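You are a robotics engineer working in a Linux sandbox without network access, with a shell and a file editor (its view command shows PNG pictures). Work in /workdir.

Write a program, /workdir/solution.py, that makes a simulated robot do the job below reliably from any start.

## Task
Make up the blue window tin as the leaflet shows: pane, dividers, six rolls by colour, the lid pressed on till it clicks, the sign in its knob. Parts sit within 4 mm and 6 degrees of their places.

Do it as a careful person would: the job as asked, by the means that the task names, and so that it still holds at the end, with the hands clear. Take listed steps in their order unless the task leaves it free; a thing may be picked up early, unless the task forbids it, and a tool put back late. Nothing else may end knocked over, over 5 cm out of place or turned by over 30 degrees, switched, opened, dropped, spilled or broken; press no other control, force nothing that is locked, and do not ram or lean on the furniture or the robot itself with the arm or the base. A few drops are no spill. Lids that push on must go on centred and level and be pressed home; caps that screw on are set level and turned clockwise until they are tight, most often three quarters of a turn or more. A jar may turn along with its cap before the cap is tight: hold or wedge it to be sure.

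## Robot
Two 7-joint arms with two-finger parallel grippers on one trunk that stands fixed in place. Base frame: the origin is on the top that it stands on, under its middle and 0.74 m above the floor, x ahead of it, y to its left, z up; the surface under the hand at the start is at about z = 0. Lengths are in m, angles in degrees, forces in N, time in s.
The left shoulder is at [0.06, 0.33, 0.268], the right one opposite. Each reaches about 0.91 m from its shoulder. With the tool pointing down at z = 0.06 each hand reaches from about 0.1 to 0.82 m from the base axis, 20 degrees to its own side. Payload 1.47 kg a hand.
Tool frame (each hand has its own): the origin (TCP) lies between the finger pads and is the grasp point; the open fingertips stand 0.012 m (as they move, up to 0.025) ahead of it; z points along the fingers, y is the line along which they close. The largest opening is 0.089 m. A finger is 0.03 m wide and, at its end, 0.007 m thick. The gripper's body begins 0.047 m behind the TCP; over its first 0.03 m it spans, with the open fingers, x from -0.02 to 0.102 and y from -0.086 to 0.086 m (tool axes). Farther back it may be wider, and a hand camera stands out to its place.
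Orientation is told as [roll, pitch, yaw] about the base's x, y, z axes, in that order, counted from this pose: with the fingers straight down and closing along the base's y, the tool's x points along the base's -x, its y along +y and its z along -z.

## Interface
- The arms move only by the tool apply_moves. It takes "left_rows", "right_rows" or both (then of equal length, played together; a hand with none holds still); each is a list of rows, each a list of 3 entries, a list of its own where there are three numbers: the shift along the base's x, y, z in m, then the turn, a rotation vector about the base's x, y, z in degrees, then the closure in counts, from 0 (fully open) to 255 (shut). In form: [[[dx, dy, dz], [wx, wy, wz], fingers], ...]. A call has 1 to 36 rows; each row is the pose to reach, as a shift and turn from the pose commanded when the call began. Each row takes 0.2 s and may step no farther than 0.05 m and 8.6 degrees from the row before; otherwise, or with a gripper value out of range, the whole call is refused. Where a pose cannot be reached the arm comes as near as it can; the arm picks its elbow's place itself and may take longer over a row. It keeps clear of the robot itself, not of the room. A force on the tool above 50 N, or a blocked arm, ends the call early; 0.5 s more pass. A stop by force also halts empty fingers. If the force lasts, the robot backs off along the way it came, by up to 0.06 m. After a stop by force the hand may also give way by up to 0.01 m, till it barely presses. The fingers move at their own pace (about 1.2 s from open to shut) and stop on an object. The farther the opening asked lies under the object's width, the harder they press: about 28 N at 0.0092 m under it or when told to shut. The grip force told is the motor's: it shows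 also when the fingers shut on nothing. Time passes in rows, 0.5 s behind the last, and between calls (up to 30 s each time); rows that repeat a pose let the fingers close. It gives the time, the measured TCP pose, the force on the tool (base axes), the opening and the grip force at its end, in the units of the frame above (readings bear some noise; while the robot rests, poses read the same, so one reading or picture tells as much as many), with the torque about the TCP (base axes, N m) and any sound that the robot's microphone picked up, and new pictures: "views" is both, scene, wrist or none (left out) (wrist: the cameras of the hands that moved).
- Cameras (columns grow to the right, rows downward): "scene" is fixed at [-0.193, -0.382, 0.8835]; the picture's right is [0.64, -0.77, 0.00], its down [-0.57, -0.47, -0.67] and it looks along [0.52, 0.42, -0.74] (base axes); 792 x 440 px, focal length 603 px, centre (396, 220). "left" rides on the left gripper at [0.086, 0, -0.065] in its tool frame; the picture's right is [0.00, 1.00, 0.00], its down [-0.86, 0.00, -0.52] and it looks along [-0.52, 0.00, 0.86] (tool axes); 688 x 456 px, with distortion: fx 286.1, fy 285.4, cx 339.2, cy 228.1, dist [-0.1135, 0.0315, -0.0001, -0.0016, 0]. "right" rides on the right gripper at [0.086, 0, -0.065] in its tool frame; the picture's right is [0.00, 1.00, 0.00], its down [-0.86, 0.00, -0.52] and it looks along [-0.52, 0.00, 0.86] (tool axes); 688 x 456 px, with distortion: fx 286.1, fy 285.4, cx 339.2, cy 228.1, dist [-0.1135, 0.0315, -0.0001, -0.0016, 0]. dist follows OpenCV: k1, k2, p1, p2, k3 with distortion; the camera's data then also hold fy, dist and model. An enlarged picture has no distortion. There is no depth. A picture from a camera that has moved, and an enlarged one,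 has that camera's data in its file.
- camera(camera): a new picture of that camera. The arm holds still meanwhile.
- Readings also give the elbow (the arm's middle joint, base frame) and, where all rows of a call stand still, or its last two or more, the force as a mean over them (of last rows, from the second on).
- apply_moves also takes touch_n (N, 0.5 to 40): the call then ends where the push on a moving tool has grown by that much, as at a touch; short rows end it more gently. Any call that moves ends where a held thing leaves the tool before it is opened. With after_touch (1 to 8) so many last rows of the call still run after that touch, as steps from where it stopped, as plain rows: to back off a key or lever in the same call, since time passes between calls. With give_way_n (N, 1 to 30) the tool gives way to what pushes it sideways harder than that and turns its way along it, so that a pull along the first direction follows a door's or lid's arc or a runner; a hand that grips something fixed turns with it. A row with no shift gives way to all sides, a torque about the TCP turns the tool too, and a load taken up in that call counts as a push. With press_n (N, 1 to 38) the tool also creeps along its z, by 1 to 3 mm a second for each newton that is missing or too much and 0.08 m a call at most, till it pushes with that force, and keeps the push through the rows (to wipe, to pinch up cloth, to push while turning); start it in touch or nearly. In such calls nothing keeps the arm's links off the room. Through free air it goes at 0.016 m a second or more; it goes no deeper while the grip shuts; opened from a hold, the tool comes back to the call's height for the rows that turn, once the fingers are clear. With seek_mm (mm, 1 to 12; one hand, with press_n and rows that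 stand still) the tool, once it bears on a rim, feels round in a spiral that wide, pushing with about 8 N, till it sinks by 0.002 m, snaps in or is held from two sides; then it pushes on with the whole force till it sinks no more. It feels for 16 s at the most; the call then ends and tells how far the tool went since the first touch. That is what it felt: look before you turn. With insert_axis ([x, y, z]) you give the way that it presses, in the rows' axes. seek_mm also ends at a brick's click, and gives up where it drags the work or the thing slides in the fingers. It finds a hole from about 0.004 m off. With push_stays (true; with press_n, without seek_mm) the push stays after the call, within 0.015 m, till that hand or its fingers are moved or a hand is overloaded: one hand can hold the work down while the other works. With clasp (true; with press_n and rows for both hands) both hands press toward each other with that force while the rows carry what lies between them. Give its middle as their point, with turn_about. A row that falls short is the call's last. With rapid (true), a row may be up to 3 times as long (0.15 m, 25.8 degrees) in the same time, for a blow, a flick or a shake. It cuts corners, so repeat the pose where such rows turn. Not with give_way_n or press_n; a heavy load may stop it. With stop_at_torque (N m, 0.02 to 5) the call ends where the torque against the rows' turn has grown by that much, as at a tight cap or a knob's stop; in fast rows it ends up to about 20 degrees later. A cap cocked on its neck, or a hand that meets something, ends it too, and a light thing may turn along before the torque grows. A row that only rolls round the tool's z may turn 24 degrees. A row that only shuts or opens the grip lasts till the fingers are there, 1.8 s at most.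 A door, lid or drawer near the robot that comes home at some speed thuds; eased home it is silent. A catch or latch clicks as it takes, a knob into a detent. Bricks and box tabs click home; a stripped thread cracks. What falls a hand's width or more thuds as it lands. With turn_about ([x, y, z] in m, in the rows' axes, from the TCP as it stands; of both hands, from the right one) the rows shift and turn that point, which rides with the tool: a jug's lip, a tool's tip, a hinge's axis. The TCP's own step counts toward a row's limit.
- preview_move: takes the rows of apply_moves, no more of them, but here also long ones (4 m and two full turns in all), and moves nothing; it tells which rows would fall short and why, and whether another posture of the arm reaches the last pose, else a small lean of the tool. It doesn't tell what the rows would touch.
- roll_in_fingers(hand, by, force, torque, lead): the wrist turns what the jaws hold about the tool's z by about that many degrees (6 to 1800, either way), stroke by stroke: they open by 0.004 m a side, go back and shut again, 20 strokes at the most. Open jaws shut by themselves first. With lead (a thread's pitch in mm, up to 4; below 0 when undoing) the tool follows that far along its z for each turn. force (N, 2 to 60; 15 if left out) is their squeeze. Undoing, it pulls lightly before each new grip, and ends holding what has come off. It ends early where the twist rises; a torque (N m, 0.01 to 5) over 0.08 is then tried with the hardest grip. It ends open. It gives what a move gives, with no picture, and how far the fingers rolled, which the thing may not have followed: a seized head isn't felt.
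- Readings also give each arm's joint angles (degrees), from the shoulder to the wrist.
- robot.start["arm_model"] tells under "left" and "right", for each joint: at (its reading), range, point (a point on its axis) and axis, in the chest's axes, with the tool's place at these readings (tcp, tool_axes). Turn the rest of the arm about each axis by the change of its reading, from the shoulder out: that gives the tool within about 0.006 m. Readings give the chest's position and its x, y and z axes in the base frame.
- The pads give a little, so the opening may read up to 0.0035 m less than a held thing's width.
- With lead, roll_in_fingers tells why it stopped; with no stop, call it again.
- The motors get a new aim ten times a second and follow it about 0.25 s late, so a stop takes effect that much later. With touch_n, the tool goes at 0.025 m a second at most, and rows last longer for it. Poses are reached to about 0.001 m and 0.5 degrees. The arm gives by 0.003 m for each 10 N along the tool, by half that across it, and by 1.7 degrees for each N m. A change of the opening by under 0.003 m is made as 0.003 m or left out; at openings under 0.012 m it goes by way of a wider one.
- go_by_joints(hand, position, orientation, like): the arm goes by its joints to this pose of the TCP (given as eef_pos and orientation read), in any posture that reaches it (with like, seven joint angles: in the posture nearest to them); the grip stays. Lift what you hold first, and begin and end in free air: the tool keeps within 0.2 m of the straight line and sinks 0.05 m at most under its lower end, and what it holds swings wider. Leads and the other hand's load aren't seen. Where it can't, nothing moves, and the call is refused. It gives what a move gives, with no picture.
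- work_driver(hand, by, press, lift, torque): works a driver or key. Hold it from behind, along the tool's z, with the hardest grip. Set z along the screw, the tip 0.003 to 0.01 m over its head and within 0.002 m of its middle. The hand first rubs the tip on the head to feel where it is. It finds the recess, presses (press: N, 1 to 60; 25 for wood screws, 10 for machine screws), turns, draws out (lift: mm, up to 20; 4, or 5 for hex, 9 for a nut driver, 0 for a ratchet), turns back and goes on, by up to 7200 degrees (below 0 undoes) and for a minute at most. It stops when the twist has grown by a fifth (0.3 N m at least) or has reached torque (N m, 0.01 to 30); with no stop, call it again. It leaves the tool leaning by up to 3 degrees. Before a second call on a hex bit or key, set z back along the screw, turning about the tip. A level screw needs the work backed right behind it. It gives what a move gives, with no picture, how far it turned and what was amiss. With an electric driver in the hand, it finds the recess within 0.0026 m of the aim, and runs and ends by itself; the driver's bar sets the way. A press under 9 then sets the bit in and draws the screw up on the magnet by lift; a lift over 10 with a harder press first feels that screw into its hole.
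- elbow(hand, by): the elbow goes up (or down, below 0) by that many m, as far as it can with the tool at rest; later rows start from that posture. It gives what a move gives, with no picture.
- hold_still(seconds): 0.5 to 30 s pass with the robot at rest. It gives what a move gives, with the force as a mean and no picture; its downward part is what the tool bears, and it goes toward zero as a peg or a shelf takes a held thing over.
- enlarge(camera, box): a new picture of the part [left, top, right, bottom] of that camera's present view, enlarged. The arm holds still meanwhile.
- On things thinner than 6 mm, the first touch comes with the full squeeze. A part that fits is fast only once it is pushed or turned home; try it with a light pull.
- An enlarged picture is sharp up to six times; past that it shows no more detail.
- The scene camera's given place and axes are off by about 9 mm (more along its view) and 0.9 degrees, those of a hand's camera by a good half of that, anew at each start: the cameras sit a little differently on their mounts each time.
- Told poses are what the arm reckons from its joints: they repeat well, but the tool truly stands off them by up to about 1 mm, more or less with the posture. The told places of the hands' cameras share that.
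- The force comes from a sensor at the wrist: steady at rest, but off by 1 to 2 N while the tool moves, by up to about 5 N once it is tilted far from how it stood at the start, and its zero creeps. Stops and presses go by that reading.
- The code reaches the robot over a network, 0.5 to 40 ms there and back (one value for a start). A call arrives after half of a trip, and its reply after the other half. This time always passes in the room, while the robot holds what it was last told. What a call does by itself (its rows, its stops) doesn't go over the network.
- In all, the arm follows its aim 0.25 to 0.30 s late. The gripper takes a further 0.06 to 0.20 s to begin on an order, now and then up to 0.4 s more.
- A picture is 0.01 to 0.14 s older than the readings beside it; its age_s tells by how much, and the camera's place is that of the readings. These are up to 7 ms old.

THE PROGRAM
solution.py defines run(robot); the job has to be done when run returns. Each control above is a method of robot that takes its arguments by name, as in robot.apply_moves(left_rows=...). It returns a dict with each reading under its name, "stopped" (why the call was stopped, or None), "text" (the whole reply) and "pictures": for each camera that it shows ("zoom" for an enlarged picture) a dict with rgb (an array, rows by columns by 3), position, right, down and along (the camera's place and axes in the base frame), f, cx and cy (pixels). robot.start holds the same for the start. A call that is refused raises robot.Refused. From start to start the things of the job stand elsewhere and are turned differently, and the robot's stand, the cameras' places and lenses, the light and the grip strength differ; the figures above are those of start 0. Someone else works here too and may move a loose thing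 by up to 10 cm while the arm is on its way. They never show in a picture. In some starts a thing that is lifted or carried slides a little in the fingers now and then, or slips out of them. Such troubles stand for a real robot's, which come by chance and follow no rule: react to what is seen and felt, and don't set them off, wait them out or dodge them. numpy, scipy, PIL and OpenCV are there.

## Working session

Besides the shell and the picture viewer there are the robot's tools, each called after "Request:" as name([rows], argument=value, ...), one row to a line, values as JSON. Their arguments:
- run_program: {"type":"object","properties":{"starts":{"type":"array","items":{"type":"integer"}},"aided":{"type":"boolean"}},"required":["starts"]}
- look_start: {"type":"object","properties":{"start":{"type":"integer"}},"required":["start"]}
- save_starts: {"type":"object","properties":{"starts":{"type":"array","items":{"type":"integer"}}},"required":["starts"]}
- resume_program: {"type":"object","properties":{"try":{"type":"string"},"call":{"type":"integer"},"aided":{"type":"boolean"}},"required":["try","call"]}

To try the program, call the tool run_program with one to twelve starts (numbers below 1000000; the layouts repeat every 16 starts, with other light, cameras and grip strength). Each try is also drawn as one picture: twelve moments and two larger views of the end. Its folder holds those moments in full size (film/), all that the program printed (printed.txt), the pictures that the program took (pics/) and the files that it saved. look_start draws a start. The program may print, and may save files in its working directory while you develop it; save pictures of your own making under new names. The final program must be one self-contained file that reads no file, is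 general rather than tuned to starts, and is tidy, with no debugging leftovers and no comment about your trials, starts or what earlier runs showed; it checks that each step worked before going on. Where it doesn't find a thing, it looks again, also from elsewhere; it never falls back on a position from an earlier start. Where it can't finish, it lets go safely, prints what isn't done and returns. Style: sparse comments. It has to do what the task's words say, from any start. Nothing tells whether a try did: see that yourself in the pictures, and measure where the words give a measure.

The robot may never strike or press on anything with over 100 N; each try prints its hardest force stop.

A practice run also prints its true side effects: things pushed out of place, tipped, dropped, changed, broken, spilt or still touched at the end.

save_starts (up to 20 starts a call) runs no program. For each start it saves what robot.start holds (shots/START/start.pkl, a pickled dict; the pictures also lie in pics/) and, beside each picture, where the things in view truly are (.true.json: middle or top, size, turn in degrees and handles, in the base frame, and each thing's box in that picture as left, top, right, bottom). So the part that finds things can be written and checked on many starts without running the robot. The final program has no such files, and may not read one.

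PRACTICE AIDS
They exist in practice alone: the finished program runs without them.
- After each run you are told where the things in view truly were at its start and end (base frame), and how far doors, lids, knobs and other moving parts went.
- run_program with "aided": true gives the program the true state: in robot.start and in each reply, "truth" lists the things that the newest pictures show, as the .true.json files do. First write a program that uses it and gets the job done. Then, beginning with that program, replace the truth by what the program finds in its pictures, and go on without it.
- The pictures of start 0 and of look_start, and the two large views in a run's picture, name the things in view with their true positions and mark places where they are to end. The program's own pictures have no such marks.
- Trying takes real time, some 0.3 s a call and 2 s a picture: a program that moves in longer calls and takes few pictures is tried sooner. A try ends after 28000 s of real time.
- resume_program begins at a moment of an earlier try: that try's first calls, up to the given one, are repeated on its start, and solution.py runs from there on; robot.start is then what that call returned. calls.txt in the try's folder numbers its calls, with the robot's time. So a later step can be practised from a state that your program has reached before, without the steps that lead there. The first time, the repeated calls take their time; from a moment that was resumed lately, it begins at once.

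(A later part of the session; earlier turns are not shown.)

```bash
cd /workdir && sed -n 760,1080p main.py
```

```text
    def look(self, point=None, zoom=1):
        self.read(self.robot.hold_still(seconds=0.5))
        if point is None:
            picture = self.robot.camera(camera=self.side)["pictures"][self.side]
        else:
            lens = self.robot.start["pictures"][self.side]
            ray = apply(inverse(self.pose), point) - CAMERA
            offset = np.array([ray[1], ray @ np.cross(SIGHT, [0, 1, 0])]) / (ray @ SIGHT)
            size = np.array(lens["rgb"].shape[1::-1])
            half = size / 2 / zoom
            middle = np.clip([lens["cx"], lens["cy"]] + lens["f"] * offset, half, size - half)
            box = np.r_[middle - half, middle + half].astype(int).tolist()
            picture = self.robot.enlarge(camera=self.side, box=box)["pictures"]["zoom"]
        return View(picture, self.mount, self.pose, self.width)


SURVEY = {"right": ((0.42, -0.34, 90, 0), (0.46, -0.4, 180, 22), (0.46, -0.12, 180, 22), (0.42, -0.24, 270, 0)),
          "left": ((0.34, 0.16, 90, 0), (0.38, 0.14, 180, 22), (0.38, 0.4, 180, 22), (0.34, 0.36, 260, 0))}
WIGGLE = ((0, 0), (-1, 0), (1, 0), (-2, 0), (2, 0), (0, -1.5), (0, 1.5), (-3, 0), (3, 0))
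MEETING = (0.35, 0, 0.3)
RAILS = (-100, -50, 0, 50, 100)


class Job:
    def __init__(self, robot):
        self.hands = Hand(robot, "right"), Hand(robot, "left")
        self.tin = Thing("tin", TIN, Boxes([(-111.5, 111.5, -76.5, 76.5, 0, 3), *WALLS], BLUE, step=50), frame(0.3, 0.05))
        self.leaflet = Thing("leaflet", Boxes([(-210, 210, 0, 300, 0, 0)], BRIGHT), Boxes([(-210, 210, 0, 300, -170, 0)], BRIGHT))
        rails = [(-120, 120, y - 10, y + 10, 0, 22) for y in RAILS]
        self.rack = Thing("slotted board", face(250, 250, 8, DARK), Boxes([(-125, 125, -125, 125, 0, 8), *rails], DARK, step=50))
        card = TAN_ON_YELLOW, TAN, TAN
        self.pane = Plate("pane", 170, 84, (GLASS, GLASS, None), frame(0, -0.0709, FLOOR))
        self.long = Plate("long divider", 214, 56, card, frame(0, 0.0041, FLOOR), product((-37, -35, 35, 37), range(30, 56, 2)))
        self.shorts = [Plate("short divider", 136, 56, card, frame(x, 0.0041, FLOOR, yaw=90), product((-1, 1), range(2, 28, 2)))
                       for x in (-0.0361, 0.0361)]
        self.rolls = [Roll(colour, x, y) for colour, x in zip(TINTS, (-0.0723, 0, 0.0723)) for y in (0.0391, -0.031)]
        self.lid, self.sign = Lid(), Sign()
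        self.parts = [self.pane, self.long, *self.shorts, *self.rolls, self.lid, self.sign]
        self.parked, self.reviewer, self.clutter, self.surveys = set(), None, None, 0

    def other(self, hand):
        return self.hands[hand is self.hands[0]]

    def things(self, without=None):
        return [thing for thing in (self.tin, self.leaflet, *self.parts) if thing.pose is not None and thing is not without]

    def missing(self, kind):
        held = [hand.load for hand in self.hands]
        return [part for part in self.parts if isinstance(part, kind) and part.pose is None and part not in held]

    def park(self, hand):
        """Puts the hand aside, facing the tin."""
        if hand not in self.parked:
            hand.rise(CARRY)
            x, y = self.tin.pose[:2, 3]
            hand.travel(frame(max(x, 0.3), y - 0.38 * hand.sign, 0.4, yaw=90 * hand.sign) @ DOWN)
            if not hand.load:
                hand.grip(OPEN)
            self.parked.add(hand)

    def use(self, hand):
        self.park(self.other(hand))
        self.parked.discard(hand)

    # Finding things

    def overview(self):
        """Pictures of the whole table, from other places each time."""
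        views, round_ = [], self.surveys % 3
        self.surveys += 1
        for hand in self.hands:
            if not hand.load:
                self.use(hand)
                hand.grip(OPEN)
                for x, y, yaw, tilt in SURVEY[hand.side]:
                    shift = (0, -0.05, 0.04)[round_]
                    with suppress(Unreachable):
                        hand.travel(frame(x + shift, y + shift * hand.sign / 2, 0.37, yaw=yaw + 400 * shift) @ DOWN @ frame(pitch=tilt))
                        views.append(hand.look())
        return views

    def around(self, hand, point, size, count=3):
        """Close pictures of a point from several sides."""
        self.use(hand)
        hand.rise(0.2)
        if not hand.load:
            hand.grip(OPEN)
        x, y = point[:2] - hand.column
        views, azimuth = [], np.degrees(np.arctan2(y, x))
        outside = CLOSED_TIN.distance(apply(inverse(self.tin.pose), [point * [1, 1, 0]]))[0] > 0
        for k, wanted in enumerate(np.linspace(300, 60, count)):
            options = []
            for turn, farther in product(range(-60, 61, 20), (0, 0.06, 0.12)):
                distance = 0.28 + 0.04 * (k % 2) + farther
                pose = viewpoint(point, azimuth + wanted + turn, distance)
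                hidden = CLOSED_TIN.distance(apply(inverse(self.tin.pose), np.linspace(point, apply(pose, CAMERA), 20))) < 0.02
                cost = hand.cost(pose, OPEN, self.things(), 0.03) + (turn / 25) ** 2 + farther / 0.04 + 1.5 * hidden.sum() * outside
                options.append((cost, distance, pose))
            for cost, distance, pose in sorted(options, key=lambda option: option[0])[:3]:
                with suppress(Unreachable):
                    if cost < 30:
                        hand.travel(pose)
                        views.append(hand.look(point, max(0.75 * distance / size, 1.4)))
                    break
        if len(views) < 2:
            raise Trouble("there is no way to a close look")
        return views

    def tin_guesses(self, views):
        places = sweep(views, face(223, 153, 90, BLUE), np.eye(4), 0.09, range(0, 180, 4), 3, blur=2)
        found = [best_fit(views, self.tin.shape, [place, place @ frame(yaw=180)], [0.01, 0.01, 0, 0, 0, 4]) for place in places]
        return sorted(found, key=lambda item: -support(views, self.tin.shape, item[0], 6))

    def calibrate(self, hand, guess):
        """Finds the tin and, from its known shape, how the hand's camera sits on its mount."""
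        views, results = self.around(hand, apply(guess, 0.06 * UP), 0.135, 4), []
        spread = [0.012, 0.012, 0, 0, 0, 4]
        for flip in (0, 180):
            hand.mount[:] = 0
            pose = search(views, TIN, guess @ frame(yaw=flip), spread)
            pose = refine(views, TIN, pose, spread, (16, 12, 8, 5, 3, 2, 2), hand.mount)
            results.append((support(views, TIN, pose), pose, hand.mount.copy()))
        score, pose, mount = max(results, key=lambda result: result[0])
        if score > 0.6:
            self.tin.pose, hand.mount[:] = pose, mount
        else:
            hand.mount[:] = 0
        return score > 0.6

    def begin(self):
        for _ in range(3):
            views = self.overview()
            for guess, _ in self.tin_guesses(views):
                with suppress(Trouble):
                    if self.calibrate(self.hands[1], guess) and self.calibrate(self.hands[0], self.tin.pose):
                        self.parked.clear()
                        return self.find_parts(views)
        raise Trouble("the tin is not to be found")

    def find_tin(self, views):
        pose, score = self.tin_guesses(views)[0]
        if score > 0.4:
            self.set_tin(pose)

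    def set_tin(self, pose):
        for part in self.parts:
            if part.placed:
                part.pose = pose @ inverse(self.tin.pose) @ part.pose
        if apart(pose, self.tin.pose) > 0.02:
            self.parked.clear()
        self.tin.pose = pose

    def find_parts(self, views):
        shape = self.leaflet.shape
        guesses = sweep(views, shape, frame(z=0.005, roll=60), 0, range(-130, -49, 2), 10)
        pose, score = best_fit(views, shape, guesses, [0.03, 0.004, 0.004, 0, 1.5, 1])
        if score > 0.55:
            self.leaflet.pose = pose
        for part in self.parts:
            if not part.placed and not any(hand.load is part for hand in self.hands):
                part.pose = None
        if self.lid.pose is None:
            guesses = sweep(views, self.lid.face, frame(z=0.007), 0.04, range(0, 180, 4), 3, [self.tin])
            pose, score = best_fit(views, self.lid.shape, guesses, self.lid.spread)
            self.lid.pose = pose if score > 0.4 else None
        self.find_plates(views)
        self.find_rolls(views)
        self.clutter = cv2.dilate(np.linalg.norm(edges_from_above(views, 0.004, None, 1.5), axis=2), np.ones((25, 25)))

    def find_plates(self, views):
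        guesses = sweep(views, self.rack.shape, np.eye(4), 0.008, range(0, 90, 3), 2, [self.tin])
        board, _ = best_fit(views, self.rack.shape, guesses, [0.005, 0.005, 0, 0, 0, 3])
        slots = Boxes([(-120, 120, y - 2.5, y + 2.5, 22, 22) for y in RAILS], DARK)
        self.rack.pose = max(board, board @ frame(yaw=90), key=lambda pose: support(views, slots, pose))
        plates = self.missing(Plate)
        found = [[plate.fit_in_slot(views, self.rack.pose @ frame(y=y * MM, z=0.008)) for y in RAILS] for plate in plates]
        scores = np.array([[score for _, score in row] for row in found]).reshape(-1, len(RAILS))
        for k, slot in zip(*linear_sum_assignment(np.maximum(scores, 0.45), maximize=True)):
            if scores[k, slot] > (0.45 if plates[k].lost_at is None else 0.55):
                plates[k].set_pose(found[k][slot][0])

    def find_fallen(self, views, part, least):
        """Looks for a part that lies, leans or stands anywhere, above all near where it was lost."""
        def places(shape, rest, level, turns, blur=1.5, alone=False):
            avoid = [thing for thing in self.things() if alone or thing is self.leaflet]
            return sweep(views, shape, rest, level, turns, 4, avoid, blur, part.lost_at)

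        found = [(*fit(views, shape, pose, spread), shape, spread) for shape, pose, spread in part.guesses(places)]
        found = [item for item in sorted(found, key=lambda item: -item[1]) if self.may_be(views, part, item[0])]
        found = [fit(views, shape, pose, spread) for pose, _, shape, spread in found[:6]] + [item[:2] for item in found[:1]]
        for pose, score in sorted(found, key=lambda item: -item[1]):
            if score > least and self.may_be(views, part, pose):
                return part.set_pose(pose)

    def may_be(self, views, part, pose):
        """Whether the part could be at that pose, by its colour and by what else is there."""
        core = apply(pose, part.core)
        gaps = np.min([core[:, 2]] + [thing.distance(core) for thing in self.things()], 0)
        if part in self.rolls:
            return gaps.min() > 0.017 and colour_of(views, pose) == part.colour
        shared = [np.mean(thing.distance(core) < 0.004) for thing in self.things() if isinstance(thing, Plate)]
        return gaps.min() > -0.006 and max(shared, default=0) < 0.35

    def find_rolls(self, views):
        def take(found, colour=None):
            for pose, score in sorted(found, key=lambda item: -item[1]):
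                for roll in self.missing(Roll):
                    if score > 0.45 and colour in (None, roll.colour) and self.may_be(views, roll, pose):
                        roll.set_pose(pose)

        guesses = sweep(views, ROLL_END, frame(z=0.053), 0.102, [0], 8, self.things(), blur=1)
        standing = [fit(views, ROLL_END, pose, [0.004, 0.004, 0.005, 0, 0, 0]) for pose in guesses]
        take([(pose, score) for pose, score in standing if score > 0.62])
        for colour in reversed(TINTS):
            if any(roll.pose is None for roll in self.rolls if roll.colour == colour):
                shape = Cylinder(TINTS[colour])
                guesses = sweep(views, shape, frame(z=0.027, pitch=90), 0.027, range(0, 180, 10), 20, self.things() + [self.rack])
                take([fit(views, shape, pose, [0.004, 0.008, 0.015, 10, 0, 0]) for pose in guesses], colour)

    def survey(self):
        views = self.overview()
        self.find_tin(views)
        self.find_parts(views)
        self.reviewer = None
        return views

    def find_again(self, part):
        """Looks over the table, then closely where the part was lost, then in the tin."""
        views = self.survey()
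        if part.pose is None:
            part.lose(self.rack.pose if isinstance(part, Plate) else self.tin.pose)
            point = at_height(part.lost_at, 0.04)[:3, 3]
            self.find_fallen(self.around(self.hands[int(point[1] > 0)], point, 0.25, 4), part, 0.56)
        if part.pose is None:
            self.confirm(self.hands[part.tries % 2], part)
        if part.pose is None:
            self.find_fallen(views, part, 0.45)

    def inspect(self, hand, part):
        """Measures where the part is from close by."""
        point = apply(part.pose, part.centre if part.lying else 0.6 * part.top * UP)
        views = self.around(hand, point, part.size)
        pose, score = part.measure(views)
        if score < (0.42 if part.lying else 0.5) or part in self.rolls and colour_of(views, pose) != part.colour:
            part.lose(part.pose)
            raise Trouble(f"the {part.name} is not where it was")
        part.pose, part.lost_at = levelled(pose) if tilt_of(pose) < 1.5 else pose, None

    def review(self, hand, fresh=None):
        """Measures the tin and checks the part just put in, and the rolls that stand in it."""
        for again in (False, True):
            height = 0.135 if self.sign.placed else 0.11 if self.lid.placed else 0.06
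            views = self.around(hand, apply(self.tin.pose, height * UP), 0.135)
            pose, score = fit(views, self.tin.shape, self.tin.pose, [0.006, 0.006, 0, 0, 0, 3])
            if score > (0.2 if again else 0.5):
                break
            if again:
                raise Trouble("the tin is not to be found")
            self.survey()
        self.set_tin(pose)
        self.reviewer = hand
        for part in self.parts:
            if part.placed and (part is fresh or part is self.lid or part in self.rolls and not self.lid.placed):
                self.check(views, part, 0.0025 if part is fresh and part.tries < 3 else 0.0032)

    def check(self, views, part, tolerance):
        seat = self.seat(part)
        pose, score = fit(views, part.shape, seat, np.minimum(part.spread, [0.002, 0.002, 0.0005, 1, 0.3, 1]))
        other = best_fit(views, part.shape, [frame(z=z) @ seat for z in np.arange(0, 0.03 if score < 0.5 else MM, 0.007)], part.spread)
        if other[1] > score + 0.12:
            pose, score = other
        error, seen = inverse(seat) @ pose, score > (0.4 if part in (self.pane, self.lid) else 0.55)
        if part is self.lid and self.lid.clicked:
            part.pose = pose if seen else seat
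        elif seen:
            part.pose = pose
            part.placed = part is not self.lid and apart(pose, seat) < tolerance and error[2, 3] < 0.0035 and tilt_of(error) < 3.5
        else:
            part.placed = False
            part.lose(seat)

    def seat(self, part):
        if part is self.sign and self.lid.placed:
            return at_height(levelled(self.lid.pose), part.seat[2, 3])
        return self.tin.pose @ part.seat

    # Handling things

    def ease(self, hand, part, pose, width, margin=0.012):
        if hand.joints(at_height(pose, CARRY)) is None:
            return np.inf
        return hand.cost(pose, width, self.things(without=part), margin)

    def seats(self, hand, part, hold):
        poses = [self.seat(part) @ frame(yaw=turn) for turn in (0, 180)]
        return sorted(((self.ease(hand, part, pose @ hold, part.grip.release, 0.005), pose) for pose in poses), key=lambda option: option[0])

    def plan(self, part, hands=None):
        """The easiest way to take the part to its seat."""
        best = Plan(np.inf, None, None, None, None)
        for hand in hands or self.hands:
            across, options = 20 * ((part.pose[1, 3] - self.tin.pose[1, 3]) * hand.sign > 0.12), []
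            if part.lying:
                options = [(across + penalty + self.digging(tool, grip), grip, tool, part.pose) for penalty, grip, tool in part.side_grasps()]
            for tilt in part.tilts:
                if not part.lying and across + (tilt / 12) ** 2 < best.cost:
                    penalty = across + (tilt / 12) ** 2 + self.seats(hand, part, part.hold(tilt))[0][0]
                    poses = [part.pose @ frame(yaw=turn) for turn in part.turns]
                    options += [(penalty, part.grip, pose @ part.hold(tilt), pose) for pose in poses]
            for penalty, grip, tool, pose in sorted(options, key=lambda option: option[0]):
                if penalty < best.cost and penalty + hand.crowding(tool, grip.opening, self.things(part), 0.012) < best.cost:
                    cost = penalty + self.ease(hand, part, tool, grip.opening)
                    if cost < best.cost:
                        best = Plan(cost, hand, grip, tool, inverse(pose) @ tool)
        if best.hand is None:
            raise Trouble(f"the {part.name} is out of reach")
        return best

    def digging(self, tool, grip):
        """A penalty for fingers that would have to sink into the table or the slotted board."""
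```

```bash
cd /workdir && sed -n 1080,1365p main.py; cat devtail.py; cat dropbuild.sh droptail.py
```

```text
        """A penalty for fingers that would have to sink into the table or the slotted board."""
        hull = apply(tool, hand_hull(grip.width))
        hull = hull[hull[:, 2] < 0.025]
        return 5 * (min(hull[:, 2].min(initial=0), self.rack.distance(hull).min(initial=0)) / MM) ** 2

    def hemmed_in(self, part, plan):
        hull = apply(plan.grasp, hand_hull(plan.grip.opening))
        hull = hull[apply(inverse(part.bed()), hull)[:, 2] > 0.002]
        return any(thing.distance(hull).min() < 0.002 for thing in self.things(without=part))

    def draw_aside(self, hand, part):
        """Rolls or slides a lying part under the fingertips, away from what it lies against."""
        def cramped(way):
            core = apply(part.pose, part.core) + way
            beside = [thing.distance(core + 0.02 * UP) for thing in self.things(part)]
            return (np.maximum(0.07 - np.array(beside), 0) ** 2).sum() - np.minimum(self.rack.distance(core), 0).sum()

        way, rolling, options = min(part.ways(), key=cramped), part in self.rolls, []
        for shift, turn, tilt in product((0, -0.015, 0.015), range(90, 450, 180 if rolling else 45), (0, 20, -20)):
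            tips = frame(*-way / 8) @ part.bed() @ frame(shift, z=0.025 * rolling + 0.003 * (tilt != 0), yaw=turn)
            start = tips @ DOWN @ frame(pitch=tilt) @ frame(z=-fingertips(0.03))
            options.append((self.ease(hand, part, start, 0.03) + abs(tilt) / 4 + 100 * abs(shift), start))
        start = min(options, key=lambda option: option[0])[1]
        hand.travel(at_height(start, CARRY))
        hand.grip(0.03)
        if hand.move(frame(z=0.06) @ start, touch_n=8) or hand.move(frame(z=0.005) @ start, step=0.003, touch_n=5):
            hand.failed.append(start)
            raise Trouble(f"the fingers met something over the {part.name}")
        hand.move(frame(z=-0.006) @ start, step=MM, touch_n=3)
        hand.move(frame(z=-0.002) @ hand.aim)
        hand.move(frame(*way * (2 if rolling else 1)) @ hand.aim, step=0.002, touch_n=10)
        hand.move(frame(z=0.01) @ hand.aim, step=0.002)
        hand.rise(CARRY)
        part.pose = frame(*way) @ part.pose

    def pick(self, part, plan):
        _, hand, grip, grasp, _ = plan
        back = upward(grasp[:3, 1])
        before = frame(*(0.07 if part.lying else 0.045) * back) @ grasp
        hand.travel(at_height(before, CARRY))
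        hand.grip(grip.opening)
        touched = hand.move(before, touch_n=8)
        _, score = fit([hand.look()], part.shape, part.pose, [0.002, 0.002, 0.002, 0, 0, 0])
        if score < 0.5 and (part.doubted is None or apart(part.doubted, part.pose) > 0.003):
            part.doubted = part.pose
            raise Trouble(f"the {part.name} seems to have been moved")
        if touched or hand.move(grasp, step=0.002, touch_n=5) and hand.pose[2, 3] > grasp[2, 3] + 0.003:
            hand.failed.append(grasp)
            hand.move(before)
            raise Trouble(f"the hand met something beside the {part.name}")
        hand.take(part, grip, grasp)
        hand.rise(CARRY)

    def offer_roll(self, giver, taker, roll, middle):
        """Turns the roll's open end to the taker; tells the roll's pose as the taker sees it, and the hold."""
        def facing(distance):
            return middle @ frame(z=distance) @ DOWN

        def show(offer):
            giver.travel(offer)
            taker.travel(facing(0.15))
            return taker.look(apply(middle, roll.top * UP), 2.5)

        offers = [frame(*MEETING, 0, -45 * end, 90 * end * giver.sign) @ DOWN @ frame(z=-0.008) for end in (1, -1)]
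        roughness = []
        for offer in offers:
            view = show(offer)
            pose, _ = fit([view], ROLL_END, middle, [0.012, 0.012, 0, 0, 0, 0])
            roughness.append(crinkles(view, pose))
            taker.travel(facing(0.26))
        views = [show(offers[np.argmax(roughness)])]
        taker.grip(0.07)
        taker.move(facing(0.095))
        pose, score = fit(views + [taker.look()], ROLL_END, middle, [0.012, 0.012, 0.004, 0, 0, 0])
        if score < 0.4:
            raise Trouble("the roll is not seen in the other hand")
        return pose, roll.hold()

    def offer_plate(self, giver, taker, plate, held):
        """Turns the plate's upper edge to the taker; tells the plate's pose as the taker sees it, and the hold."""
        plate.depth, options, in_the_way = 0.016, [], apply(held, hand_hull(giver.held.release))
        for turn, tilt, shift in product((0, 180), (0, 15, -15, 25, -25), (0, -0.02, 0.02)):
            hold = frame(shift, yaw=turn) @ plate.hold(tilt)
            gap = min(cdist(apply(frame(z=z) @ hold, hand_hull(0.03)), in_the_way).min() for z in (0, 0.02, 0.04))
            penalty = min(self.seats(taker, plate, hold)[0][0], 50) + (tilt / 12) ** 2 + 300 * abs(shift) + (max(0.012 - gap, 0) / MM) ** 2
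            for side, lean, swing in product((90, -90), (30, 45, 60, 75), (0, 30, -30)):
                pose = frame(*MEETING, 0, -lean, swing - 90 * giver.sign) @ frame(*-plate.centre, yaw=side)
                steep = max(tilt_of(pose @ held @ DOWN), lean)
                if steep < 85 and all(penalty < option[0] for option in options):
                    cost = giver.cost(pose @ held, OPEN, []) + taker.cost(pose @ frame(z=0.1) @ hold, OPEN, [])
                    options.append((penalty + cost + (steep / 45) ** 2 + abs(swing) / 30, pose, hold))
        _, pose, hold = min(options, key=lambda option: option[0])
        giver.travel(pose @ held)
        views = []
        for aside in (0.08, 0):
            taker.travel(pose @ frame(y=aside * np.sign(held[1, 2]), z=0.1) @ hold)
            views.append(taker.look())
        taker.grip(0.03)
        seen, score = fit(views, plate.body, pose, [0.005, 0.005, 0.004, 4, 2, 4])
        return seen if score > 0.4 else pose, hold

    def hand_over(self, giver, part, held):
        """The other hand takes a part that was lying by its upper end."""
        taker = self.other(giver)
        self.parked.discard(taker)
        try:
            if part in self.rolls:
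                pose, hold = self.offer_roll(giver, taker, part, frame(*MEETING, 0, -45, -90 * giver.sign))
            else:
                pose, hold = self.offer_plate(giver, taker, part, held)
            taker.move(pose @ frame(z=0.035) @ hold)
            if taker.move(pose @ hold, step=0.002, touch_n=5):
                raise Trouble("the hands have met")
            taker.take(part, part.grip, None)
        except Trouble:
            taker.grip(part.grip.opening)
            taker.move(taker.aim @ frame(z=-0.08))
            raise
        giver.let_go()
        giver.move(giver.aim @ frame(z=-0.08), step=0.01)
        part.pose = None
        self.use(taker)
        return taker, hold

    def tin_in_place(self, watcher):
        view = watcher.look(apply(self.tin.pose, 0.05 * UP), 2.5)
        pose, score = fit([view], self.tin.shape, self.tin.pose, [0.004, 0.004, 0, 0, 0, 2])
        return score > 0.3 and apart(pose, self.tin.pose) < 0.006

    def lower(self, hand, seat, hold, slack, height=0.0):
        """Feels the part down to that height over its seat, trying a little to the sides where it catches."""
        for x, y in WIGGLE:
            goal = seat @ frame(x * MM, y * MM, height) @ hold
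            hand.move(at_height(goal, hand.pose[2, 3] + 0.003), touch_n=8)
            if not hand.move(goal, step=MM, touch_n=3) or hand.pose[2, 3] - goal[2, 3] < slack:
                return
            hand.move(frame(z=0.003) @ hand.aim)
        raise Trouble(f"the {hand.load.name} catches on something")

    def press_lid(self, hand):
        for force, rows in ((12, 8), (25, 8), (38, 8), (38, 24)):
            if force < 30 or not hand.clicked:
                hand.stay(rows, press_n=force, insert_axis=[0, 0, -1])
        hand.aim = hand.pose
        if not hand.clicked:
            hand.move(frame(z=-0.016) @ hand.aim, step=MM, touch_n=40)
        if not hand.clicked:
            raise Trouble("the lid has not clicked")
        self.lid.clicked, self.tin.shape = True, CLOSED_TIN

    def hover(self, hand, part, hold):
        """Brings the part over its seat, either way round; tells the seat."""
        height = 0.03 if part in (self.lid, self.sign) else 0.102
        checked = False
        for _ in range(3):
            seat = self.seats(hand, part, hold)[0][1]
            with suppress(Unreachable):
                hand.rise(CARRY)
                hand.travel(at_height(seat @ hold, CARRY + 0.02 * (part is self.sign)))
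                if checked or self.tin_in_place(self.other(hand)):
                    hand.move(seat @ frame(z=height) @ hold)
                    return seat
                checked = True
                self.review(self.other(hand))
                self.use(hand)
        raise Trouble(f"there is no way to the {part.name}'s seat")

    def set_in(self, hand, part, hold):
        seat = self.hover(hand, part, hold)
        if part in self.shorts:
            # Its back end runs close by the wall, and the fingers must stay over the long divider.
            self.lower(hand, frame(*-0.002 * self.tin.pose[:3, 1]) @ seat, hold, 0, 0.075)
            self.lower(hand, seat, hold, 0.004, part.depth + 0.002)
        elif part in self.rolls:
            self.lower(hand, seat, hold, 0.02, 0.004)
        else:
            self.lower(hand, seat, hold, 0.013 if part in (self.lid, self.sign) else 0.03, -0.003)
        if part is self.lid:
            self.press_lid(hand)
        hand.let_go()
        hand.rise(CARRY)

    def confirm(self, hand, part):
        part.set_pose(self.seat(part), inside=True)
        part.placed = True
        self.review(hand, part)

    def next_part(self):
        return next((part for part in self.parts if not part.placed), None)

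    def put(self, part):
        if part.pose is None:
            self.find_again(part)
            if part is not self.next_part() or part.pose is None:
                return
        hand = self.plan(part).hand
        placer = self.other(hand) if part.lying else hand
        if self.reviewer is not placer:
            self.review(placer)
            if part is not self.next_part() or part.pose is None:
                return
        for again in range(4):
            self.inspect(hand, part)
            plan = self.plan(part, [hand])
            if again == 3 or not part.lying or not self.hemmed_in(part, plan):
                break
            self.draw_aside(hand, part)
        self.pick(part, plan)
        if part.inverted:
            return self.tip_over(hand, part, plan.hold)
        hand, hold = self.hand_over(hand, part, plan.hold) if part.lying else (hand, plan.hold)
        self.set_in(hand, part, hold)
        self.confirm(hand, part)

    def free_spot(self, hand, part):
        """A pose for the part on the bare table."""
        middle = np.s_[70:-70:12, 90:180:12]
        spots = GRID[middle].reshape(-1, 3)
        room = np.min([thing.distance(spots) for thing in self.things(part) + [self.rack]], 0)
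        best = np.argsort(self.clutter[middle].ravel() + 20 * np.maximum(part.size - 0.03 - room, 0))[:30]
        poses = [frame(*spot + part.foot * UP, yaw=turn) for spot in spots[best] for turn in range(0, 360, 90)]
        return min(poses, key=lambda pose: self.ease(hand, part, pose @ part.hold(), part.grip.opening) + 10 * abs(pose[1, 3]))

    def set_down(self, hand):
        """Puts what the hand holds back where it came from."""
        part = hand.load
        self.use(hand)
        if hand.origin is None:
            part.set_pose(self.free_spot(hand, part))
            hand.origin = part.pose @ part.hold()
        hand.rise(CARRY)
        with suppress(Trouble):
            hand.travel(at_height(hand.origin, CARRY))
            hand.move(frame(z=0.04) @ hand.origin, touch_n=5)
            self.lower(hand, hand.origin @ DOWN, DOWN, 0.01)
        if hand.load:
            hand.move(at_height(hand.aim, hand.origin[2, 3]), step=0.002, touch_n=3)
            hand.let_go()

    def tip_over(self, hand, plate, hold):
        """Lays a plate that is held by its foot on the table, to be taken anew."""
        spot = self.free_spot(hand, plate)
        poses = [spot @ frame(z=0.002, yaw=turn) @ frame(y=0.02 * side, roll=50 * side) @ hold for turn in (0, 180) for side in (-1, 1)]
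        hand.origin = min(poses, key=lambda pose: self.ease(hand, plate, pose, plate.grip.release))
        self.set_down(hand)
        hand.move(hand.aim @ frame(z=-0.04), step=0.005)
        plate.lose(spot)

    def recover(self):
        """Lifts the hands clear and sets down whatever is held."""
        self.reviewer = None
        for hand in sorted(self.hands, key=lambda hand: hand.load is not None):
            with suppress(Trouble):
                if hand.load:
                    self.set_down(hand)
                if hand.pose[2, 3] < CARRY - 0.01:
                    hand.grip(min(hand.width + 0.01, OPEN))
                    hand.rise(CARRY)

    def work(self):
        self.begin()
        while (part := self.next_part()) and part.tries < 8:
            part.tries += 1
            try:
                self.put(part)
            except Trouble as trouble:
                print(f"Trying again: {trouble}.")
                self.recover()


def run(robot):
    job = Job(robot)
    try:
        job.work()
    except Trouble as trouble:
        print(trouble)
    for hand in job.hands:
        with suppress(Trouble):
            job.park(hand)
    undone = [part.name for part in job.parts if not part.placed]
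    print("Not done: " + ", ".join(undone) if undone else "The tin is made up.")


# ======== development logging only ========
import warnings as _w; _w.simplefilter("ignore", UserWarning)
import resource as _res, pickle as _pk, time as _time, traceback as _tb
_LOG = open('log.txt', 'w')
_S = {}
def _log(*a):
    print('%6.0f' % _S['spy'].clock, *a, file=_LOG, flush=True)
def _f(v, k=1000): return '[' + ' '.join('%.1f' % (x * k) for x in v) + ']'
def _p(p): return 'None' if p is None else _f(p[:3, 3]) + _f(Rotation.from_matrix(p[:3, :3]).as_euler('xyz', degrees=True), 1)
def _d(a, b):
    d = inverse(a) @ b
    return _f(d[:3, 3]) + _f(Rotation.from_matrix(d[:3, :3]).as_rotvec(degrees=True), 1)
class _Spy:
    def __init__(s, robot):
        s._r, s.n, s.log, s.Refused, s.last, s.tag, s.clock, s.truth, s.hide = robot, 0, [], robot.Refused, robot.start, [], 0, [], True
        s.start = {k: v for k, v in robot.start.items() if k != 'truth'}
    def __getattr__(s, name):
        f = getattr(s._r, name)
        def call(**kw):
            s.n += 1
            try: r = f(**kw)
            except s.Refused as e:
                _log('  REFUSED #%d' % s.n, name, kw.get('hand'), np.round(kw.get('position', 0), 3), np.round(kw.get('orientation', 0)), str(e)[:200]); raise
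            if 'left_eef_pos' in r: s.last = r; s.clock = r['clock']
            truth = r.pop('truth', None)
            if truth: s.truth = truth
            extra = [l for l in r['text'].split('\n') if not l.startswith(('left', 'right', 'chest', 'clock'))]
            if extra and name not in ('camera', 'enlarge'):
                k = kw.get('hand') or ('left' if 'left_rows' in kw else 'right')
                _log('  #%d' % s.n, name, k, _f(r[k + '_eef_pos']), 'F', r[k + '_wrist_force'], 'w', r[k + '_width'], ' | '.join(extra).split('; the commanded')[0].replace('the force on the tool changed by as much as was asked','touch')[:160])
            for k, p in r.get('pictures', {}).items():
                s.log.append(dict({a: b for a, b in p.items() if a != 'rgb'}, n=s.n, side=kw.get('camera', k), tag=' '.join(s.tag), truth=truth,
                    state={a: b for a, b in s.last.items() if a.startswith(('left', 'right'))}))
            return r
        return call
def _true(thing):
    if thing.pose is None: return ''
    c = apply(thing.pose, UP * (0 if isinstance(thing, Roll) else getattr(thing, 'top', 0.09) / 2) + [0, 0.0015 * (thing.name == 'tin'), 0])
    T = [t for t in _S['spy'].truth if thing.name.replace(' roll', ' cracker').replace('tin', 'window tin') in t['name'] and 'leaflet' not in t['name']]
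    if not T: return ''
    t = min(T, key=lambda t: np.linalg.norm(t['centre'] - c))
    return 'vs truth %s tilt %s' % (_f(thing.pose[:3, :3].T @ (c - t['centre'])), t['tilt'])
def _wrap(cls, name, after=None):
    f = getattr(cls, name)
    def g(self, *a, **k):
        spy = _S['spy']; label = name + ''.join(':' + x.name.replace(' ', '_') for x in a if isinstance(x, Thing)); spy.tag.append(label); _S['fits'] = []
        try:
            r = f(self, *a, **k)
            if after: _log(label, '#%d' % spy.n, after(self, r, *a))
            return r
        except Trouble as e:
            if not getattr(e, 'told', 0): e.told = 1; _log('TROUBLE #%d' % spy.n, label, e, _S['fits'][-3:])
            raise
        finally: spy.tag.pop()
    setattr(cls, name, g)
_support = support
def support(*a, **k):
    r = _support(*a, **k); _S['fits'].append(round(float(r), 2))
    if a[1] in (TIN, CLOSED_TIN): _S['tin'] = _S['fits'][-1]
    return r
_crinkles = crinkles
def crinkles(*a):
    r = _crinkles(*a); _log('   crinkles %.4f' % r, _S['fits'][-1:]); return r
_wrap(Job, 'overview'); _wrap(Job, 'recover', lambda j, r: '')
_wrap(Job, 'calibrate', lambda j, r, h, g: (h.side, _S['fits'], _f(h.mount[:3]), _f(h.mount[3:], 1), _p(j.tin.pose), _true(j.tin)))
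_wrap(Job, 'find_parts', lambda j, r, v: ' '.join('%s %s %s' % (t.name, _p(t.pose), _true(t)) for t in j.parts if t.lost_at is not None and not t.placed) + ' ' + 'missing: ' + ','.join(t.name for t in [j.leaflet] + j.parts if t.pose is None))
_wrap(Job, 'inspect', lambda j, r, h, p: ' '.join(map(str, (h.side, _S['fits'], _p(p.pose), _true(p)))))
_wrap(Job, 'review', lambda j, r, h, *a: ' '.join(map(str, (h.side, _S.get('tin'), _p(j.tin.pose), _true(j.tin)))))
_wrap(Job, 'check', lambda j, r, v, p, t: ' '.join(map(str, (p.placed, _S['fits'], p.pose is not None and _d(j.seat(p), p.pose), _true(p)))))
_wrap(Job, 'pick', lambda j, r, p, g: ' '.join(map(str, (g.hand.side, _S['fits'], 'cost %.0f tilt %.0f' % (g.cost, tilt_of(g.grasp @ DOWN)), g.hand.width, _p(g.hold) if p.lying else ''))))
_wrap(Job, 'find_fallen', lambda j, r, v, p, l: ' '.join(map(str, (_S['fits'][-6:], _p(p.pose), _true(p))))); _wrap(Job, 'find_again')
_wrap(Job, 'hand_over', lambda j, r, *a: (_S['fits'], _p(r[1])))
_wrap(Job, 'tin_in_place', lambda j, r, *a: (r, _S['fits']))
_wrap(Job, 'lower', lambda j, r, h, seat, hold, *a: _d(seat, h.pose @ inverse(hold)))
_wrap(Job, 'draw_aside', lambda j, r, *a: ''); _wrap(Job, 'set_in'); _wrap(Job, 'press_lid')
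_run = run
def run(robot):
    spy = _S['spy'] = _Spy(robot); _S['fits'] = []; jobs = []; init = Job.__init__
    def keep(j, r): init(j, r); jobs.append(j)
    Job.__init__ = keep
    try: _run(spy)
    except Exception: _log(_tb.format_exc()); raise
    finally:
        _log('END', 'mem', _res.getrusage(0).ru_maxrss // 1024, [(p.name, p.tries) for p in jobs[0].parts if p.tries != 1 or not p.placed])
        _pk.dump(spy.log, open('meta.pkl', 'wb')); _pk.dump({h.side: h.mount for h in jobs[0].hands}, open('mount.pkl', 'wb'))
cat main.py devtail.py droptail.py | sed "s/MODES_HERE/$1/" > solution.py

_MODES = MODES_HERE
_travel, _work = Hand.travel, Job.work
def _dropping(self, goal):
    rnd = _S['rnd']
    if self.load in _S['drop'] and any('set_in' in t for t in _S['spy'].tag):
        part = self.load; _S['drop'].remove(part)
        f = rnd.uniform(0.25, 1) ** 2
        mid = np.eye(4); mid[:3, :3] = Rotation.from_rotvec(f * turn_between(self.aim, goal), degrees=True).as_matrix() @ self.aim[:3, :3]
        mid[:3, 3] = self.aim[:3, 3] + f * (goal - self.aim)[:3, 3]
        with suppress(Unreachable): _travel(self, mid)
        shut = self.closure; self.load = None; self.grip(self.held.width + 0.012); self.stay(6); self.closure = shut; self.stay(4)
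        _log('DROP', part.name, '%.2f' % f, _p(self.pose))
        self.load = part; self.stay(1)
    _travel(self, goal)
Hand.travel = _dropping
def _some(self):
    rnd = _S['rnd'] = np.random.default_rng(int(abs(self.hands[0].robot.start['pictures']['left']['rgb'].sum())))
    mode = rnd.choice(_MODES); _log('MODE', mode)
    pick = lambda parts, n: [parts[k] for k in rnd.permutation(len(parts))[:n]]
    if mode == 'plates': todo = self.parts[:4]; drop = pick(todo, 2); todo = todo[:max(map(todo.index, drop)) + 1]
    if mode == 'top': todo = self.parts[-2:]; drop = list(todo)
    if mode == 'sign': todo = self.parts[-2:]; drop = todo[1:]
    if mode == 'rolls': drop = sorted(pick(self.rolls, 2), key=self.parts.index); todo = self.parts[1:4] + drop
    _S['drop'] = drop
    def nxt(j):
        part = next((p for p in todo if not p.placed), None)
        return None if part is None or part.tries > 4 else part
    Job.next_part = nxt
    _work(self)
    _log('RESULT', [(p.name, p.tries, bool(p.placed)) for p in todo])
Job.work = _some
```

```bash
cd /workdir && ls runs | tail -40; grep -h "check:sign" runs/0{14,15,17,20,22}_*/log.txt | cut -c1-200; cat sumlog.py verify.py; df -h . | tail -1
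```

```text
015_start217
015_start219
015_start221
015_start222
015_start223
016_start221
017_start214
017_start215
017_start216
017_start217
017_start219
017_start221
018_start214
019_start300
019_start301
019_start302
019_start303
019_start304
019_start305
019_start306
019_start307
020_start214
020_start215
020_start217
020_start218
021_start320
021_start321
021_start322
021_start323
021_start324
021_start325
021_start326
022_start326
022_start327
022_start328
022_start329
022_start330
022_start331
022_start332
022_start333
  1318 check:sign #680 False [0.65] [1.7 -1.6 -3.2][-5.5 -0.3 -0.2] vs truth [1.2 -0.5 -3.4] tilt 4
  1386 check:sign #726 True [0.69] [1.1 -1.2 -3.1][-1.2 0.2 -0.5] vs truth [1.7 -0.5 -3.1] tilt 0
  1250 check:sign #644 True [0.62] [0.9 0.4 -3.0][0.4 -0.3 -0.8] vs truth [0.8 -0.2 -3.0] tilt 0
  1383 check:sign #734 True [0.69] [-0.6 -0.8 -2.8][-0.8 -0.4 -0.3] vs truth [-0.7 -1.1 -2.8] tilt 0
  1356 check:sign #743 True [0.66] [-0.4 -0.1 -2.9][0.1 0.2 0.3] vs truth [-0.2 0.1 -2.9] tilt 0
  1268 check:sign #587 True [0.64] [0.5 0.5 -3.3][1.0 0.1 0.0] vs truth [-0.3 0.2 -3.3] tilt 0
  1449 check:sign #727 True [0.7] [-0.3 -0.0 -3.1][0.3 -0.1 0.4] vs truth [-1.9 -0.6 -3.1] tilt 0
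  1432 check:sign #722 True [0.61] [-0.1 1.0 -4.1][1.2 -0.1 -0.3] vs truth [-0.9 -0.1 -4.1] tilt 0
  1335 check:sign #632 True [0.67] [-0.4 -1.0 -3.7][-1.1 0.1 -0.0] vs truth [-0.9 0.3 -3.7] tilt 0
  1309 check:sign #609 True [0.55] [1.6 -0.3 -3.3][-0.6 -0.8 -0.7] vs truth [0.4 0.4 -3.3] tilt 0
  1496 check:sign #706 True [0.64] [0.4 -0.4 -3.7][-0.8 0.4 0.6] vs truth [0.7 0.1 -3.7] tilt 0
  1285 check:sign #688 False [0.19, 0.19, 0.25, 0.27, 0.29, 0.36] False 
  1350 check:sign #727 False [0.15, 0.15, 0.17, 0.24, 0.35, 0.3] False 
  1400 check:sign #762 False [0.19, 0.19, 0.17, 0.27, 0.3, 0.3] False 
  1464 check:sign #801 False [0.16, 0.16, 0.12, 0.24, 0.37, 0.31] False 
  1517 check:sign #836 False [0.18, 0.18, 0.25, 0.28, 0.28, 0.35] False 
  1581 check:sign #875 False [0.14, 0.14, 0.25, 0.23, 0.37, 0.3] False 
  1323 check:sign #706 True [0.65] [-1.9 0.9 -4.2][1.7 0.3 -0.1] vs truth [-0.8 -0.8 -4.2] tilt 0
  1311 check:sign #738 True [0.6] [0.9 -0.1 -3.7][-1.3 -0.0 -0.1] vs truth [0.4 0.7 -3.6] tilt 0
  1161 check:sign #600 True [0.59] [-0.1 0.4 -3.7][1.1 -0.2 -0.3] vs truth [-0.3 0.1 -3.7] tilt 0
  1208 check:sign #674 True [0.99] [0.5 -0.4 -1.2][-0.5 -0.1 -0.7] vs truth [0.3 -0.2 -1.3] tilt 0
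  1405 check:sign #744 True [0.98] [-0.0 -0.9 -1.7][-0.4 0.3 0.2] vs truth [-0.1 -0.8 -1.7] tilt 0
  1377 check:sign #764 False [0.96] [-4.1 -0.7 -0.6][-0.6 -0.0 -0.4] vs truth [0.7 -0.5 -0.6] tilt 0
  1448 check:sign #812 True [0.95] [-0.1 -0.8 -0.8][-0.6 -0.1 -0.1] vs truth [0.1 -1.0 -0.8] tilt 0
  1306 check:sign #754 True [1.0, 1.0] [0.9 -0.3 -1.3][-0.1 -0.2 0.5] vs truth [1.4 0.9 -1.3] tilt 0
  1329 check:sign #689 True [1.0, 1.0] [-0.8 -0.5 -0.9][3.3 -0.2 -0.1] vs truth [-0.5 0.9 -0.9] tilt 4
  1295 check:sign #703 True [1.0, 1.0] [0.7 0.2 -1.2][0.3 -0.2 -0.1] vs truth [0.3 -0.1 -1.2] tilt 0
  1254 check:sign #677 True [1.0, 1.0] [0.3 -0.4 -1.0][-0.1 -0.1 0.2] vs truth [0.9 -0.8 -1.0] tilt 0
  1588 check:sign #846 True [1.0, 1.0] [-0.8 0.2 -0.8][0.2 0.0 0.1] vs truth [-0.3 0.7 -0.8] tilt 0
  1508 check:sign #852 True [1.0, 1.0] [0.8 0.4 -0.9][0.6 0.1 -0.3] vs truth [0.3 -0.0 -0.9] tilt 0
  1412 check:sign #748 True [0.98, 0.98] [0.1 -0.2 -0.5][0.4 -0.3 -0.4] vs truth [0.8 -0.5 -0.5] tilt 0
  1265 check:sign #641 True [0.98, 0.98] [-0.6 0.3 -1.0][-0.1 -0.2 0.0] vs truth [0.3 0.5 -1.0] tilt 0
import sys,re,glob
for f in sorted(sum((glob.glob(f'runs/{a}*/log.txt') for a in sys.argv[1:]),[])):
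    print('==',f.split('/')[1]); L=open(f).read().split('\n')
    for i,l in enumerate(L):
        bad=re.search(r'TROUBLE|REFUSED|END|DROP|RESULT|find_fallen|draw_aside|Traceback|Error|missing: \w|False|heard: (?!snap)|left the tool|blocked|above',l)
        if 'touch' in l and not re.search(r'lower',L[i+1]): bad=1
        if bad: print(re.sub(r'np\.|apply_moves |stopped in row \d+ \(\w+ hand\)','',l)[:190])
import sys,glob,pickle,numpy as np
from main import frame,inverse,apply
for r in sorted(sum((glob.glob(f'runs/{a}*') for a in sys.argv[1:]),[])):
    m=pickle.load(open(r+'/meta.pkl','rb')); W={}
    for e in m:
        T=e['truth'] or []; tin=[t for t in T if 'window tin' in t['name']]
        if not tin: continue
        F=inverse(frame(*tin[0]['centre'][:2],0,yaw=tin[0]['yaw'])@frame(y=-.0015))
        S=[('pane',(0,-70.9,46)),('long',(0,4.1,32)),('short',(-36.1,4.1,32)),('short',(36.1,4.1,32))]+[(c,(x,y,53)) for c,x in (('white',-72.3),('pink',0),('green',72.3)) for y in (39.1,-31)]+[('lid',(0,0,108)),('sign',(0,0,151))]
        for k,(n,s) in enumerate(S):
            for t in T:
                d=apply(F,t['centre'])*1000-s
                if n in t['name'] and np.linalg.norm(d)<15: W[k]='%s%.1f%s'%(n[:2],np.linalg.norm(d),'t%d'%t['tilt'] if t['tilt']>1 else '')
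    print(r[-3:],*[W.get(k,'MISSING') for k in range(12)])
/dev/vda        252G  3.4G   78G   5% /
```

```bash
cd /workdir && ls shots | head -50; ls shots/3 shots/3/pics; grep -h REFUSED runs/0{14,15,17,20,21,22}_*/log.txt | cut -c1-260
```

```text
0
1
10
11
12
13
14
15
2
3
4
5
6
7
8
9
shots/3:
pics
start.pkl

shots/3/pics:
000_left.json
000_left.png
000_left.true.json
000_right.json
000_right.png
000_right.true.json
000_scene.json
000_scene.png
000_scene.true.json
   625   REFUSED #328 go_by_joints right [0.137 0.122 0.24 ] [  0.  -0. -82.] it found no way there; nothing moved
   666   REFUSED #353 go_by_joints left [ 0.176 -0.178  0.24 ] [ -0.  -0. 102.] it found no way there; nothing moved
   666   REFUSED #354 go_by_joints left [ 0.176 -0.178  0.24 ] [ -0.  -0. 102.] it found no way there; nothing moved
   666   REFUSED #355 go_by_joints left [ 0.176 -0.178  0.24 ] [ -0.  -0. 102.] it found no way there; nothing moved
    48   REFUSED #35 go_by_joints left [ 0.291 -0.239  0.337] [  0.  -0. 128.] it found no way there; nothing moved
  1103   REFUSED #576 go_by_joints right [0.217 0.209 0.24 ] [  -0.   15. -104.] it found no way there; nothing moved
  1103   REFUSED #577 go_by_joints right [0.217 0.209 0.24 ] [  -0.   15. -104.] it found no way there; nothing moved
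  1103   REFUSED #578 go_by_joints right [0.217 0.209 0.24 ] [  -0.   15. -104.] it found no way there; nothing moved
    45   REFUSED #35 go_by_joints left [ 0.291 -0.239  0.337] [  0.  -0. 128.] it found no way there; nothing moved
    40   REFUSED #27 go_by_joints left [ 0.312 -0.259  0.234] [   0.   -0. -131.] it found no way there; nothing moved
    40   REFUSED #28 go_by_joints left [ 0.325 -0.275  0.234] [   0.   -0. -151.] it found no way there; nothing moved
    40   REFUSED #29 go_by_joints left [ 0.295 -0.248  0.234] [   0.   -0. -111.] it found no way there; nothing moved
    40   REFUSED #30 go_by_joints left [ 0.343 -0.265  0.269] [   0.   -0. -151.] it found no way there; nothing moved
  1022   REFUSED #520 go_by_joints right [0.217 0.208 0.24 ] [  -0.   15. -104.] it found no way there; nothing moved
  1022   REFUSED #521 go_by_joints right [0.217 0.208 0.24 ] [  -0.   15. -104.] it found no way there; nothing moved
  1022   REFUSED #522 go_by_joints right [0.217 0.208 0.24 ] [  -0.   15. -104.] it found no way there; nothing moved
   656   REFUSED #353 go_by_joints left [ 0.176 -0.178  0.24 ] [  0.  -0. 101.] it found no way there; nothing moved
   656   REFUSED #354 go_by_joints left [ 0.176 -0.178  0.24 ] [  0.  -0. 101.] it found no way there; nothing moved
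   656   REFUSED #355 go_by_joints left [ 0.176 -0.178  0.24 ] [  0.  -0. 101.] it found no way there; nothing moved
    48   REFUSED #35 go_by_joints left [ 0.293 -0.242  0.337] [  0.   0. 128.] it found no way there; nothing moved
```

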